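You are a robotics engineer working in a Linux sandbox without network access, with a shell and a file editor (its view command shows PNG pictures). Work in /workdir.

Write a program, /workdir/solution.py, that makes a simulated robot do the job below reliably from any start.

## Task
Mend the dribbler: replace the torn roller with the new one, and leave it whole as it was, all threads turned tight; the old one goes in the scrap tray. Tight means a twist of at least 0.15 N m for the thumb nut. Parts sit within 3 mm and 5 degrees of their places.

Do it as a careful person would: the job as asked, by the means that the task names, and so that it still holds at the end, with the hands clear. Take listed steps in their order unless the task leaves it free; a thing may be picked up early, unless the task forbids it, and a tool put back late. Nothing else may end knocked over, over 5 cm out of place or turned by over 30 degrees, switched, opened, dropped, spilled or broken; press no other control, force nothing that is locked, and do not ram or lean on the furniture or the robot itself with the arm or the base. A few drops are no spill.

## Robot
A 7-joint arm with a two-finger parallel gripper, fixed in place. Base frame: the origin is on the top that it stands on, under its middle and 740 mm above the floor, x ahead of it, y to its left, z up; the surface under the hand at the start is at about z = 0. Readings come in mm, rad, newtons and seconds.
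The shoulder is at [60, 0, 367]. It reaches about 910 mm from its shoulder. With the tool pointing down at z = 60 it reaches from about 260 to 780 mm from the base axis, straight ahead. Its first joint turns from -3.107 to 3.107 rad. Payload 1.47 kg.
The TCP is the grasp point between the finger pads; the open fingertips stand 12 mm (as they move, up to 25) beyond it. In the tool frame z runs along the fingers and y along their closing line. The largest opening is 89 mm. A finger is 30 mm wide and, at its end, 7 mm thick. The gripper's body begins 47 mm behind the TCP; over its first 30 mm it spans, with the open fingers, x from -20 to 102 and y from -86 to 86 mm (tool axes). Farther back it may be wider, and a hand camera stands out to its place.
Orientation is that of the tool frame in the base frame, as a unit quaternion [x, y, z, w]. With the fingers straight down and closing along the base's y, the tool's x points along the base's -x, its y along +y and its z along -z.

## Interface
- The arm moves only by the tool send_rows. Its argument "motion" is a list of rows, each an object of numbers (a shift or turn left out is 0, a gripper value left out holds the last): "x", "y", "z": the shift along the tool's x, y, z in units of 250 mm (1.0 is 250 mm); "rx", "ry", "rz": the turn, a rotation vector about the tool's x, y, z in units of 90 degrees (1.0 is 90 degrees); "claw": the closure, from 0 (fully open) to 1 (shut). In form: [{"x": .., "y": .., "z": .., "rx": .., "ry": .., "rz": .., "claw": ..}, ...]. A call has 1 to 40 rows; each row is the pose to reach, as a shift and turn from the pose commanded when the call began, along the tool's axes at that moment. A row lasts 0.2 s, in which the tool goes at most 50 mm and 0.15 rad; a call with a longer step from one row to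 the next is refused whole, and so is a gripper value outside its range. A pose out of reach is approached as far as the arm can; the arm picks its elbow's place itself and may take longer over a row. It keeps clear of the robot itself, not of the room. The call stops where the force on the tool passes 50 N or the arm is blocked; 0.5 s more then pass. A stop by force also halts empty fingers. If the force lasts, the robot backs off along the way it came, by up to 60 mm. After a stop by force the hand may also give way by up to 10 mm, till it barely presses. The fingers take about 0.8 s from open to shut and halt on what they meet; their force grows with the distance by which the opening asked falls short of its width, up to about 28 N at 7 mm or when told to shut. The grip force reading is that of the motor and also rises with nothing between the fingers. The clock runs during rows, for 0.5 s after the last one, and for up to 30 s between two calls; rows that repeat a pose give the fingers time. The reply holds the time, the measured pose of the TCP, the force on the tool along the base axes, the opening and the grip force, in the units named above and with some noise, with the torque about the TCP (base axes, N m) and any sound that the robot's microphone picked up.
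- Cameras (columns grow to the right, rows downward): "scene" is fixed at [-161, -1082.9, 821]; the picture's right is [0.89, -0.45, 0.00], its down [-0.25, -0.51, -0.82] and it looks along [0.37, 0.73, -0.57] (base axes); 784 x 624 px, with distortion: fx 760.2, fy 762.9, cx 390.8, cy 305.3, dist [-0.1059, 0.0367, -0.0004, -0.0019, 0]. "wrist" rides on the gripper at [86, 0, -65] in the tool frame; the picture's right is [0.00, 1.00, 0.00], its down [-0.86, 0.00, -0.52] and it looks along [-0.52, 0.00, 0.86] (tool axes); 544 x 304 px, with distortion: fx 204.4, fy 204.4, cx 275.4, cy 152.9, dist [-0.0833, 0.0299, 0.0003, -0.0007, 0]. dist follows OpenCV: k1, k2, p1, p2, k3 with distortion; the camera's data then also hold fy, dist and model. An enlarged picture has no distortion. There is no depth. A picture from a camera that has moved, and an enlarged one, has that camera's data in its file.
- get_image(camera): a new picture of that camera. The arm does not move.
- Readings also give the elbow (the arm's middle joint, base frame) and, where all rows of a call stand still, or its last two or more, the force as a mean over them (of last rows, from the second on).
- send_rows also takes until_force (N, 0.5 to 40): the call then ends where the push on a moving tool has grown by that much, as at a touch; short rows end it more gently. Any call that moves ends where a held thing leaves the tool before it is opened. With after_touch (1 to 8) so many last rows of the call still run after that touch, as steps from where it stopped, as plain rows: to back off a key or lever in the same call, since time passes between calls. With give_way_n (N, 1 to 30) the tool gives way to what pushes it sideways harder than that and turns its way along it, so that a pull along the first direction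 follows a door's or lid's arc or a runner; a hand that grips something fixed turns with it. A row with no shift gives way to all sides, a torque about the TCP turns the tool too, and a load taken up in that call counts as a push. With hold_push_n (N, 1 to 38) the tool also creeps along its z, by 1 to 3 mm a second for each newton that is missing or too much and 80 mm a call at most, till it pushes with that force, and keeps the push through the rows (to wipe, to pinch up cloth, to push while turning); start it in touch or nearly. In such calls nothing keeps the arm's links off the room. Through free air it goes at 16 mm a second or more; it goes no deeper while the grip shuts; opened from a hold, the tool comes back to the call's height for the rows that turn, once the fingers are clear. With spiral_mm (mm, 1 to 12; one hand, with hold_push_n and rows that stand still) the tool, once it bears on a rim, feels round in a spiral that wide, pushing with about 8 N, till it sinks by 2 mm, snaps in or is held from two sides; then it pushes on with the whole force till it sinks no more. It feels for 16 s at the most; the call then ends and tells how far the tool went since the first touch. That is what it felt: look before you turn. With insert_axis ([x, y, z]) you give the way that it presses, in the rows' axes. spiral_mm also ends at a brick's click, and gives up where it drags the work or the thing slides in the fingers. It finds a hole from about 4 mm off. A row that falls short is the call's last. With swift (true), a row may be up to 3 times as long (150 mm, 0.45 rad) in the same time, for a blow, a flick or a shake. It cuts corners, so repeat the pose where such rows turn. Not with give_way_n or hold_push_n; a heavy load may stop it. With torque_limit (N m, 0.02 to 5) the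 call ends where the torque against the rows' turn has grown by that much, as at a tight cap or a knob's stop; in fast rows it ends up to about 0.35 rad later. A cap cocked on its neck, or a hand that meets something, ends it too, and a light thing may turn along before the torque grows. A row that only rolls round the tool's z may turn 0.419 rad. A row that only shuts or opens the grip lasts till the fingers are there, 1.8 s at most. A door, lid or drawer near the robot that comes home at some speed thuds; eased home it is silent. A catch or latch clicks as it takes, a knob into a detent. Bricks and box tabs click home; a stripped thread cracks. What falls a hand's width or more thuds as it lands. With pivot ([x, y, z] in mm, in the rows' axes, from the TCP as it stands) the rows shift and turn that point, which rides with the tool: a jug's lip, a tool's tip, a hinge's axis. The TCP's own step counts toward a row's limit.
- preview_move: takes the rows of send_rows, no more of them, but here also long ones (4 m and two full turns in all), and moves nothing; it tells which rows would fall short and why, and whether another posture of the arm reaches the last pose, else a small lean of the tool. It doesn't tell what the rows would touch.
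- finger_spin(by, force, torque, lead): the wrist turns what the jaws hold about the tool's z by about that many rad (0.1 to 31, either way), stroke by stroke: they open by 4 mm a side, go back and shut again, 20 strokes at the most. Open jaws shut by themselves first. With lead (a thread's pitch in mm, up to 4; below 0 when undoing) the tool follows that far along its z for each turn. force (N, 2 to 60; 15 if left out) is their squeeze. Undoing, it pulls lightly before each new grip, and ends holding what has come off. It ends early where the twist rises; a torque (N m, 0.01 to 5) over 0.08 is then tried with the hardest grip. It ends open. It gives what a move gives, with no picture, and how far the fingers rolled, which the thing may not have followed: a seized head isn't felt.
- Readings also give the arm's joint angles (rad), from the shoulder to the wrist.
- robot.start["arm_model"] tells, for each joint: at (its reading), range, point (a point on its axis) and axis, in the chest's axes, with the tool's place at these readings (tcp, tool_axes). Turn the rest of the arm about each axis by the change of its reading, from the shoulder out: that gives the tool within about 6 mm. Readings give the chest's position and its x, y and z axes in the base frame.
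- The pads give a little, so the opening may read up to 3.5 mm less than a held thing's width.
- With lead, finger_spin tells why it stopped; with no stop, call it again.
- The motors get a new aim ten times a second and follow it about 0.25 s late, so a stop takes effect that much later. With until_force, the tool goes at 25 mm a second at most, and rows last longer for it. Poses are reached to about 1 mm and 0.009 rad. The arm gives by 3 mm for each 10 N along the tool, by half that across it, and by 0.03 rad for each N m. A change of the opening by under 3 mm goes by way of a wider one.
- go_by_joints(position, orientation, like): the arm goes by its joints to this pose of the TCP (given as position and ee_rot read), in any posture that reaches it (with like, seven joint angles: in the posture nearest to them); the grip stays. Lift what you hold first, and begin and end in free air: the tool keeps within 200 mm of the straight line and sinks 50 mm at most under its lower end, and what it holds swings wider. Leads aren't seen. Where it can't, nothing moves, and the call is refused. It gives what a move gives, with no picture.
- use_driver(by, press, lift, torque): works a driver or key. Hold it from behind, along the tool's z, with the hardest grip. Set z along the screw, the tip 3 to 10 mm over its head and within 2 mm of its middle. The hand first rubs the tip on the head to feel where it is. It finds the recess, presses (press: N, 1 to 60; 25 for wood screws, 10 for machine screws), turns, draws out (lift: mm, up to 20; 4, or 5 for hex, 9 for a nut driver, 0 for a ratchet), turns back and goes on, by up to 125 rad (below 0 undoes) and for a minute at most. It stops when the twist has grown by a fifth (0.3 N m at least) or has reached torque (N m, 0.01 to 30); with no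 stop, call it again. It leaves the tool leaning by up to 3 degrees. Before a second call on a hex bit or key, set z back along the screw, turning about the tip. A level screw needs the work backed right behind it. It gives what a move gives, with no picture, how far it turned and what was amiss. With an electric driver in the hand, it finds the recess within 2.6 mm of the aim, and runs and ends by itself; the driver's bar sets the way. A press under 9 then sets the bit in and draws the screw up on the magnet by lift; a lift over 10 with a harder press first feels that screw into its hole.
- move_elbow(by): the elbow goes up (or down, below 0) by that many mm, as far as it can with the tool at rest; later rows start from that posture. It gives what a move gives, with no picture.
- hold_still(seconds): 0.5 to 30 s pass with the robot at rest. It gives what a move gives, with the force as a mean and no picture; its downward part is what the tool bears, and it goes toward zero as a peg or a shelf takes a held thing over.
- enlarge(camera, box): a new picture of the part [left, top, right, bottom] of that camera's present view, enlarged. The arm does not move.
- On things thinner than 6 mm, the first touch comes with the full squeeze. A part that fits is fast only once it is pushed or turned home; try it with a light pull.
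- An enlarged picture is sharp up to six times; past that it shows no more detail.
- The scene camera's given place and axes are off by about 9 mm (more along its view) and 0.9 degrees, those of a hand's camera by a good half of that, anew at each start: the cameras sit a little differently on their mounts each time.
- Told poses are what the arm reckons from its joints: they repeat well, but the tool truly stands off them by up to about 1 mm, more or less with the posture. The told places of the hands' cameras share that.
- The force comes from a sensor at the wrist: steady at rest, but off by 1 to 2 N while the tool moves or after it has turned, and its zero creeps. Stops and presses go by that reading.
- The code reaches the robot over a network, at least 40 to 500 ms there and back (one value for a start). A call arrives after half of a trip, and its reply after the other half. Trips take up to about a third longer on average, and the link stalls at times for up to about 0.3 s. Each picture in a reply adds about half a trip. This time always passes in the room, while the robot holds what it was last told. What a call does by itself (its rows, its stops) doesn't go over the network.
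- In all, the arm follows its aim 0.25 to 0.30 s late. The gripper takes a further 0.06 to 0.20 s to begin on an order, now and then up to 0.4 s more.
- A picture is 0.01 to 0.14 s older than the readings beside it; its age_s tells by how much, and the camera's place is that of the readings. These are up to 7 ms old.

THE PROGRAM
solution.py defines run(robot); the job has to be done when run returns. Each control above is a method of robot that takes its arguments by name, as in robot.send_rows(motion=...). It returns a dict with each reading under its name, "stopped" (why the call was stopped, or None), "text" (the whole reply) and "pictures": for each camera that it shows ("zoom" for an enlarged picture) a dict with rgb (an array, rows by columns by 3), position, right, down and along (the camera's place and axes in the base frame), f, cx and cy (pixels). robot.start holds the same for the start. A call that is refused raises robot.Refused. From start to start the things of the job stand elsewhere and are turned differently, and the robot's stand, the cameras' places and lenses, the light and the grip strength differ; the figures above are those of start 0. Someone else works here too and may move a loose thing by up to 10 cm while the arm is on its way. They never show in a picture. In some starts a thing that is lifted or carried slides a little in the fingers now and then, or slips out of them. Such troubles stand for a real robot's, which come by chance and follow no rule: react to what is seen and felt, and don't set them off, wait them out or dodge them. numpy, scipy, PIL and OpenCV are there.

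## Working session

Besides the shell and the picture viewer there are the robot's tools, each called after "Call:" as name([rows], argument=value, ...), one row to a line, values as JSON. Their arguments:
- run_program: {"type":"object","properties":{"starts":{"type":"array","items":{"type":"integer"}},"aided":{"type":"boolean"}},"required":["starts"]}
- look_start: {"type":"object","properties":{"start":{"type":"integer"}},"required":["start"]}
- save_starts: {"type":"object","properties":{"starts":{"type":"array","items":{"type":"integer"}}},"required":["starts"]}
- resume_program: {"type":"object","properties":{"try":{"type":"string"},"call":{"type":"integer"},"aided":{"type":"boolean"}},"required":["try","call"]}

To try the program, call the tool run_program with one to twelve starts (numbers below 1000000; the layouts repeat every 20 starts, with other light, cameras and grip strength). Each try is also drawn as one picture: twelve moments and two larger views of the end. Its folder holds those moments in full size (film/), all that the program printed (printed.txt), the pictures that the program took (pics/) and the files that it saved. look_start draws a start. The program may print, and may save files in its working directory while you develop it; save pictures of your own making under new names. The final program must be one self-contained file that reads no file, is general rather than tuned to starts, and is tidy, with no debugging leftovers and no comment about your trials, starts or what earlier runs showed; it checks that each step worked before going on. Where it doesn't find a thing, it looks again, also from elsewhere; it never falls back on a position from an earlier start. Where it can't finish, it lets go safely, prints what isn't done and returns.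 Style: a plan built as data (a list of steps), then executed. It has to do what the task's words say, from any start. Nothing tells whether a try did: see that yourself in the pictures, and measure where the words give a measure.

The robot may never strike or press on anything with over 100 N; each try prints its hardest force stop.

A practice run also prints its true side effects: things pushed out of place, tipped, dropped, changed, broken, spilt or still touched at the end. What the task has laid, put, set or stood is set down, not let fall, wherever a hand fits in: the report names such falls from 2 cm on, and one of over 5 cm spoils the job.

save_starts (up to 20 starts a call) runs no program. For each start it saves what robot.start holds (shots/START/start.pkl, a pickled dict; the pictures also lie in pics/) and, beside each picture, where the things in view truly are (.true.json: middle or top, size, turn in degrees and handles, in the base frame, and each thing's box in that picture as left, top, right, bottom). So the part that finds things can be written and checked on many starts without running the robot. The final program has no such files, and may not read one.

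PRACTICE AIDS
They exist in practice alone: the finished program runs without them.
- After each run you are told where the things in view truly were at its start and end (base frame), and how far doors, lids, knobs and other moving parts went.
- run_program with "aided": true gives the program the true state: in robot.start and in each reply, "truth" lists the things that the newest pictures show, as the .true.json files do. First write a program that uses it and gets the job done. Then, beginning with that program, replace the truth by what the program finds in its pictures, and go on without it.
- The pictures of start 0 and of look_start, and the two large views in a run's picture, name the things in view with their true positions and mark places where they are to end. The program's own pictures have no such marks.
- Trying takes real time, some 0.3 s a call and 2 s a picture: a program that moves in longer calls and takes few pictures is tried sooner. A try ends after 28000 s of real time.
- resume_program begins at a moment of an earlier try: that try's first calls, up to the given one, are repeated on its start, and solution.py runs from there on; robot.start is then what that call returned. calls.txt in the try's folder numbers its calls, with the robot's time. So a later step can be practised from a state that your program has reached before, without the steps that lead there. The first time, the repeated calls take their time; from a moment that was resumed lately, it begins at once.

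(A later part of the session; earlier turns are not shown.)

Call:
run_program(starts=[0,2,4,5,7,10,14,15,16,18,19,21], aided=true)

```text
start 0: the program ran to its end; ended at 325 s after 222 calls; force stops 0; side effects: none; picture: runs/012_start0/film.png
truly, at the start (base frame, mm): new roller middle [286.0, -412.0, 28.0], turned -154.0 degrees; drive gear middle [270.0, -275.0, 84.0], turned -90.0 degrees; side plate middle [270.0, -299.0, 98.0], turned -90.0 degrees; thumb nut middle [270.0, -323.0, 104.0], turned -90.0 degrees; torn roller middle [270.0, -275.0, 49.0], turned -90.0 degrees; scrap tray top [276.0, -35.0, 4.0], turned -102.0 degrees
truly, at the end (base frame, mm): new roller middle [270.0, -275.0, 49.0], turned -154.0 degrees; drive gear middle [270.0, -275.0, 84.0], turned -90.0 degrees; side plate middle [270.0, -300.0, 98.0], turned -90.0 degrees; thumb nut middle [270.0, -323.0, 104.0], turned 89.0 degrees; torn roller middle [297.0, -38.0, 32.0], turned -9.0 degrees; scrap tray top [276.0, -35.0, 4.0], turned -102.0 degrees; leaflet middle [505.0, -308.0, 133.0], turned -92.0 degrees; scrap tray middle [276.0, -35.0, 15.0], turned -102.0 degrees

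start 2: the program ran to its end; ended at 434 s after 224 calls; force stops 0; side effects: none; picture: runs/012_start2/film.png
truly, at the start (base frame, mm): new roller middle [294.0, -248.0, 28.0], turned -167.0 degrees; drive gear middle [230.0, -425.0, 84.0], turned 90.0 degrees; side plate middle [230.0, -401.0, 98.0], turned 90.0 degrees; thumb nut middle [230.0, -377.0, 104.0], turned 90.0 degrees; torn roller middle [230.0, -425.0, 49.0], turned 90.0 degrees; scrap tray top [304.0, -597.0, 4.0], turned 117.0 degrees; leaflet middle [-36.0, -467.0, 133.0], turned 98.0 degrees
truly, at the end (base frame, mm): new roller middle [231.0, -425.0, 49.0], turned 104.0 degrees; drive gear middle [230.0, -425.0, 84.0], turned 90.0 degrees; side plate middle [231.0, -401.0, 98.0], turned 90.0 degrees; thumb nut middle [230.0, -377.0, 104.0], turned -111.0 degrees; torn roller middle [304.0, -597.0, 32.0], turned 112.0 degrees; scrap tray top [304.0, -598.0, 4.0], turned 117.0 degrees; leaflet middle [-36.0, -467.0, 133.0], turned 98.0 degrees; scrap tray middle [304.0, -598.0, 15.0], turned 117.0 degrees

start 4: the program crashed; ended at 230 s after 142 calls; force stops 0; side effects: none; picture: runs/012_start4/film.png
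truly, at the start (base frame, mm): new roller middle [468.0, 157.0, 28.0], turned -95.0 degrees; drive gear middle [325.0, 170.0, 84.0], turned 0.0 degrees; side plate middle [349.0, 170.0, 98.0], turned 0.0 degrees; thumb nut middle [373.0, 170.0, 104.0], turned 0.0 degrees; torn roller middle [325.0, 170.0, 49.0], turned 0.0 degrees; scrap tray top [196.0, 141.0, 4.0], turned 8.0 degrees
truly, at the end (base frame, mm): drive gear middle [479.0, -2.0, 7.0], turned 7.0 degrees; side plate middle [421.0, 60.0, 8.0], turned -1.0 degrees; thumb nut middle [344.0, 60.0, 8.0], turned 51.0 degrees; scrap tray middle [196.0, 140.0, 15.0], turned 8.0 degrees; leaflet middle [325.0, 418.0, 133.0], turned -3.0 degrees
















































































































































































































































































































































































































































































































































































































































































































































































































































































































































































































































































































































































































































































































































































































































































































































































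Traceback (most recent call last):
  File "solution.py", line 99, in run
    try: run2(Log(robot))
         ~~~~^^^^^^^^^^^^
  File "solution.py", line 176, in run2
    P=find('drive gear',10,32); a.go(P+100*Z,w=52); a.go(P+25.5*Z,step=20); a.go(P+25.5*Z,w=0); held(37); inhand('grip_gear'); a.go(P+150*Z); held(37); a.go(g+150*Z); inhand('hand_gear')
                                                                                                ~~~~^^^^
  File "solution.py", line 131, in held
    print('LOST',short(a.last)); a.call('hold_still',seconds=2); pic('lost','scene'); pic('lost','wrist'); raise Lost
                                                                                                           ^^^^^^^^^^
<run_path>.run2.<locals>.Lost

start 5: the program ran to its end; ended at 368 s after 226 calls; force stops 0; side effects: none; picture: runs/012_start5/film.png
truly, at the start (base frame, mm): new roller middle [431.0, -187.0, 28.0], turned -14.0 degrees; drive gear middle [527.0, -145.0, 84.0], turned -45.0 degrees; side plate middle [544.0, -162.0, 98.0], turned -45.0 degrees; thumb nut middle [561.0, -179.0, 104.0], turned -45.0 degrees; torn roller middle [527.0, -145.0, 49.0], turned -45.0 degrees; scrap tray top [409.0, 35.0, 4.0], turned -72.0 degrees
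truly, at the end (base frame, mm): new roller middle [527.0, -145.0, 49.0], turned -14.0 degrees; drive gear middle [527.0, -145.0, 84.0], turned -45.0 degrees; side plate middle [544.0, -161.0, 98.0], turned -45.0 degrees; thumb nut middle [561.0, -179.0, 104.0], turned 130.0 degrees; torn roller middle [409.0, 36.0, 32.0], turned 6.0 degrees; scrap tray top [409.0, 35.0, 4.0], turned -72.0 degrees; scrap tray middle [409.0, 35.0, 15.0], turned -72.0 degrees; leaflet middle [719.0, 71.0, 133.0], turned -51.0 degrees

start 7: the program ran to its end; ended at 332 s after 222 calls; force stops 0; side effects: none; picture: runs/012_start7/film.png
truly, at the start (base frame, mm): new roller middle [371.0, -68.0, 28.0], turned -43.0 degrees; drive gear middle [492.0, -180.0, 84.0], turned -45.0 degrees; side plate middle [508.0, -197.0, 98.0], turned -45.0 degrees; thumb nut middle [525.0, -214.0, 104.0], turned -45.0 degrees; torn roller middle [492.0, -180.0, 49.0], turned -45.0 degrees; scrap tray top [289.0, -126.0, 4.0], turned -43.0 degrees; scrap tray middle [289.0, -126.0, 15.0], turned -43.0 degrees
truly, at the end (base frame, mm): new roller middle [492.0, -180.0, 49.0], turned 46.0 degrees; drive gear middle [492.0, -180.0, 84.0], turned -45.0 degrees; side plate middle [509.0, -197.0, 98.0], turned -45.0 degrees; thumb nut middle [525.0, -214.0, 104.0], turned 125.0 degrees; torn roller middle [289.0, -125.0, 32.0], turned -29.0 degrees; scrap tray top [289.0, -125.0, 4.0], turned -43.0 degrees; scrap tray middle [289.0, -125.0, 15.0], turned -43.0 degrees; leaflet middle [692.0, -127.0, 133.0], turned -37.0 degrees

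start 10: the program ran to its end; ended at 368 s after 224 calls; force stops 0; side effects: none; picture: runs/012_start10/film.png
truly, at the start (base frame, mm): new roller middle [82.0, -473.0, 28.0], turned -166.0 degrees; drive gear middle [220.0, -325.0, 84.0], turned -90.0 degrees; side plate middle [220.0, -349.0, 98.0], turned -90.0 degrees; thumb nut middle [220.0, -373.0, 104.0], turned -90.0 degrees; torn roller middle [220.0, -325.0, 49.0], turned -90.0 degrees; scrap tray top [167.0, -173.0, 4.0], turned -67.0 degrees; leaflet middle [381.0, -471.0, 133.0], turned -94.0 degrees
truly, at the end (base frame, mm): new roller middle [220.0, -325.0, 49.0], turned -166.0 degrees; drive gear middle [220.0, -325.0, 84.0], turned -90.0 degrees; side plate middle [220.0, -350.0, 98.0], turned -90.0 degrees; thumb nut middle [220.0, -373.0, 104.0], turned 73.0 degrees; torn roller middle [182.0, -197.0, 32.0], turned -58.0 degrees; scrap tray top [166.0, -173.0, 4.0], turned -67.0 degrees; scrap tray middle [166.0, -173.0, 15.0], turned -67.0 degrees; leaflet middle [381.0, -471.0, 133.0], turned -94.0 degrees

start 14: the program ran to its end; ended at 348 s after 227 calls; force stops 0; side effects: none; picture: runs/012_start14/film.png
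truly, at the start (base frame, mm): new roller middle [452.0, -31.0, 28.0], turned -68.0 degrees; drive gear middle [375.0, 170.0, 84.0], turned 0.0 degrees; side plate middle [399.0, 170.0, 98.0], turned 0.0 degrees; thumb nut middle [423.0, 170.0, 104.0], turned 0.0 degrees; torn roller middle [375.0, 170.0, 49.0], turned 0.0 degrees; scrap tray top [227.0, 184.0, 4.0], turned 7.0 degrees; scrap tray middle [227.0, 184.0, 15.0], turned 7.0 degrees
truly, at the end (base frame, mm): new roller middle [375.0, 170.0, 49.0], turned -69.0 degrees; drive gear middle [375.0, 170.0, 84.0], turned 0.0 degrees; side plate middle [400.0, 170.0, 98.0], turned 0.0 degrees; thumb nut middle [423.0, 170.0, 104.0], turned -83.0 degrees; torn roller middle [227.0, 185.0, 32.0], turned 48.0 degrees; scrap tray top [227.0, 184.0, 4.0], turned 7.0 degrees; scrap tray middle [227.0, 184.0, 15.0], turned 7.0 degrees; leaflet middle [352.0, 384.0, 133.0], turned -1.0 degrees

start 15: the program ran to its end; ended at 422 s after 222 calls; force stops 0; side effects: none; picture: runs/012_start15/film.png
truly, at the start (base frame, mm): new roller middle [547.0, -60.0, 28.0], turned 29.0 degrees; drive gear middle [456.0, -145.0, 84.0], turned -45.0 degrees; side plate middle [473.0, -162.0, 98.0], turned -45.0 degrees; thumb nut middle [490.0, -179.0, 104.0], turned -45.0 degrees; torn roller middle [456.0, -145.0, 49.0], turned -45.0 degrees; scrap tray top [302.0, -70.0, 4.0], turned -84.0 degrees; scrap tray middle [302.0, -70.0, 15.0], turned -84.0 degrees
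truly, at the end (base frame, mm): new roller middle [456.0, -145.0, 49.0], turned 29.0 degrees; drive gear middle [456.0, -145.0, 84.0], turned -45.0 degrees; side plate middle [473.0, -162.0, 98.0], turned -45.0 degrees; thumb nut middle [490.0, -179.0, 104.0], turned 129.0 degrees; torn roller middle [303.0, -70.0, 32.0], turned -16.0 degrees; scrap tray top [302.0, -70.0, 4.0], turned -84.0 degrees; scrap tray middle [302.0, -70.0, 15.0], turned -84.0 degrees; leaflet middle [649.0, 59.0, 133.0], turned -52.0 degrees

start 16: the program ran to its end; ended at 359 s after 227 calls; force stops 0; side effects: none; picture: runs/012_start16/film.png
truly, at the start (base frame, mm): new roller middle [648.0, -145.0, 28.0], turned -27.0 degrees; drive gear middle [456.0, -145.0, 84.0], turned -45.0 degrees; side plate middle [473.0, -162.0, 98.0], turned -45.0 degrees; thumb nut middle [490.0, -179.0, 104.0], turned -45.0 degrees; torn roller middle [456.0, -145.0, 49.0], turned -45.0 degrees; scrap tray top [404.0, 1.0, 4.0], turned -21.0 degrees; leaflet middle [587.0, 115.0, 133.0], turned -47.0 degrees; scrap tray middle [404.0, 1.0, 15.0], turned -21.0 degrees
truly, at the end (base frame, mm): new roller middle [456.0, -145.0, 49.0], turned -25.0 degrees; drive gear middle [456.0, -145.0, 84.0], turned -45.0 degrees; side plate middle [473.0, -162.0, 98.0], turned -45.0 degrees; thumb nut middle [490.0, -179.0, 104.0], turned -123.0 degrees; torn roller middle [404.0, 1.0, 32.0], turned 0.0 degrees; scrap tray top [404.0, 1.0, 4.0], turned -21.0 degrees; scrap tray middle [404.0, 1.0, 15.0], turned -21.0 degrees; leaflet middle [587.0, 115.0, 133.0], turned -47.0 degrees

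start 18: the program crashed; ended at 273 s after 142 calls; force stops 0; side effects: none; picture: runs/012_start18/film.png
truly, at the start (base frame, mm): new roller middle [341.0, -194.0, 28.0], turned 87.0 degrees; drive gear middle [385.0, -74.0, 84.0], turned -45.0 degrees; side plate middle [402.0, -91.0, 98.0], turned -45.0 degrees; thumb nut middle [419.0, -108.0, 104.0], turned -45.0 degrees; torn roller middle [385.0, -74.0, 49.0], turned -45.0 degrees; scrap tray top [216.0, 81.0, 4.0], turned -61.0 degrees
truly, at the end (base frame, mm): new roller middle [385.0, -74.0, 49.0], turned 87.0 degrees; drive gear middle [349.0, -335.0, 7.0], turned -49.0 degrees; side plate middle [262.0, -221.0, 8.0], turned -45.0 degrees; thumb nut middle [406.0, -251.0, 8.0], turned 7.0 degrees; torn roller middle [242.0, 94.0, 32.0], turned 27.0 degrees; scrap tray top [216.0, 81.0, 4.0], turned -61.0 degrees; scrap tray middle [216.0, 81.0, 15.0], turned -61.0 degrees; leaflet middle [517.0, 131.0, 133.0], turned -32.0 degrees































































































































































































































































































































































































































































































































































































































































































































































































































































































































































































































































































































































































































































































































































































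
















































































































































































Traceback (most recent call last):
  File "solution.py", line 99, in run
    try: run2(Log(robot))
         ~~~~^^^^^^^^^^^^
  File "solution.py", line 176, in run2
    P=find('drive gear',10,32); a.go(P+100*Z,w=52); a.go(P+25.5*Z,step=20); a.go(P+25.5*Z,w=0); held(37); inhand('grip_gear'); a.go(P+150*Z); held(37); a.go(g+150*Z); inhand('hand_gear')
                                                                                                ~~~~^^^^
  File "solution.py", line 131, in held
    print('LOST',short(a.last)); a.call('hold_still',seconds=2); pic('lost','scene'); pic('lost','wrist'); raise Lost
                                                                                                           ^^^^^^^^^^
<run_path>.run2.<locals>.Lost

start 19: the program crashed; ended at 323 s after 221 calls; force stops 0; side effects: none; picture: runs/012_start19/film.png
truly, at the start (base frame, mm): new roller middle [432.0, 123.0, 28.0], turned -147.0 degrees; drive gear middle [491.0, 251.0, 84.0], turned -135.0 degrees; side plate middle [474.0, 234.0, 98.0], turned -135.0 degrees; thumb nut middle [457.0, 217.0, 104.0], turned -135.0 degrees; torn roller middle [491.0, 251.0, 49.0], turned -135.0 degrees; scrap tray top [602.0, 379.0, 4.0], turned -172.0 degrees; leaflet middle [645.0, 105.0, 133.0], turned -128.0 degrees
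truly, at the end (base frame, mm): new roller middle [491.0, 251.0, 49.0], turned 123.0 degrees; drive gear middle [491.0, 251.0, 84.0], turned -135.0 degrees; side plate middle [474.0, 235.0, 98.0], turned -135.0 degrees; thumb nut middle [457.0, 217.0, 104.0], turned 48.0 degrees; torn roller middle [603.0, 379.0, 32.0], turned -145.0 degrees; scrap tray top [603.0, 380.0, 4.0], turned -172.0 degrees; leaflet middle [645.0, 105.0, 133.0], turned -128.0 degrees; scrap tray middle [603.0, 380.0, 15.0], turned -172.0 degrees

























































































































































































































































































































































































































































































































































































































































































































































































































































































































































































































































































































































































































































































































































































































































































































































































































































































































































































































































































































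Traceback (most recent call last):
  File "solution.py", line 99, in run
    try: run2(Log(robot))
         ~~~~^^^^^^^^^^^^
  File "solution.py", line 188, in run2
    a.go(a.cmd[0]+40*Z); a.go(m-65*X+180*Z,R); look('done_nut',m+105*Z,42)
                         ~~~~^^^^^^^^^^^^^^^^
  File "solution.py", line 53, in go
    assert 'out of reach' not in s.last['text']
           ^^^^^^^^^^^^^^^^^^^^^^^^^^^^^^^^^^^^
AssertionError

start 21: the program ran to its end; ended at 341 s after 224 calls; force stops 0; side effects: none; picture: runs/012_start21/film.png
truly, at the start (base frame, mm): new roller middle [430.0, -73.0, 28.0], turned -117.0 degrees; drive gear middle [385.0, -145.0, 84.0], turned -45.0 degrees; side plate middle [402.0, -162.0, 98.0], turned -45.0 degrees; thumb nut middle [419.0, -179.0, 104.0], turned -45.0 degrees; torn roller middle [385.0, -145.0, 49.0], turned -45.0 degrees; scrap tray top [313.0, -30.0, 4.0], turned -64.0 degrees
truly, at the end (base frame, mm): new roller middle [386.0, -145.0, 49.0], turned -117.0 degrees; drive gear middle [385.0, -145.0, 84.0], turned -46.0 degrees; side plate middle [402.0, -162.0, 98.0], turned -45.0 degrees; thumb nut middle [419.0, -179.0, 104.0], turned 133.0 degrees; torn roller middle [313.0, -30.0, 32.0], turned -7.0 degrees; scrap tray top [313.0, -30.0, 4.0], turned -64.0 degrees; scrap tray middle [313.0, -30.0, 15.0], turned -64.0 degrees; leaflet middle [550.0, 50.0, 133.0], turned -51.0 degrees
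```

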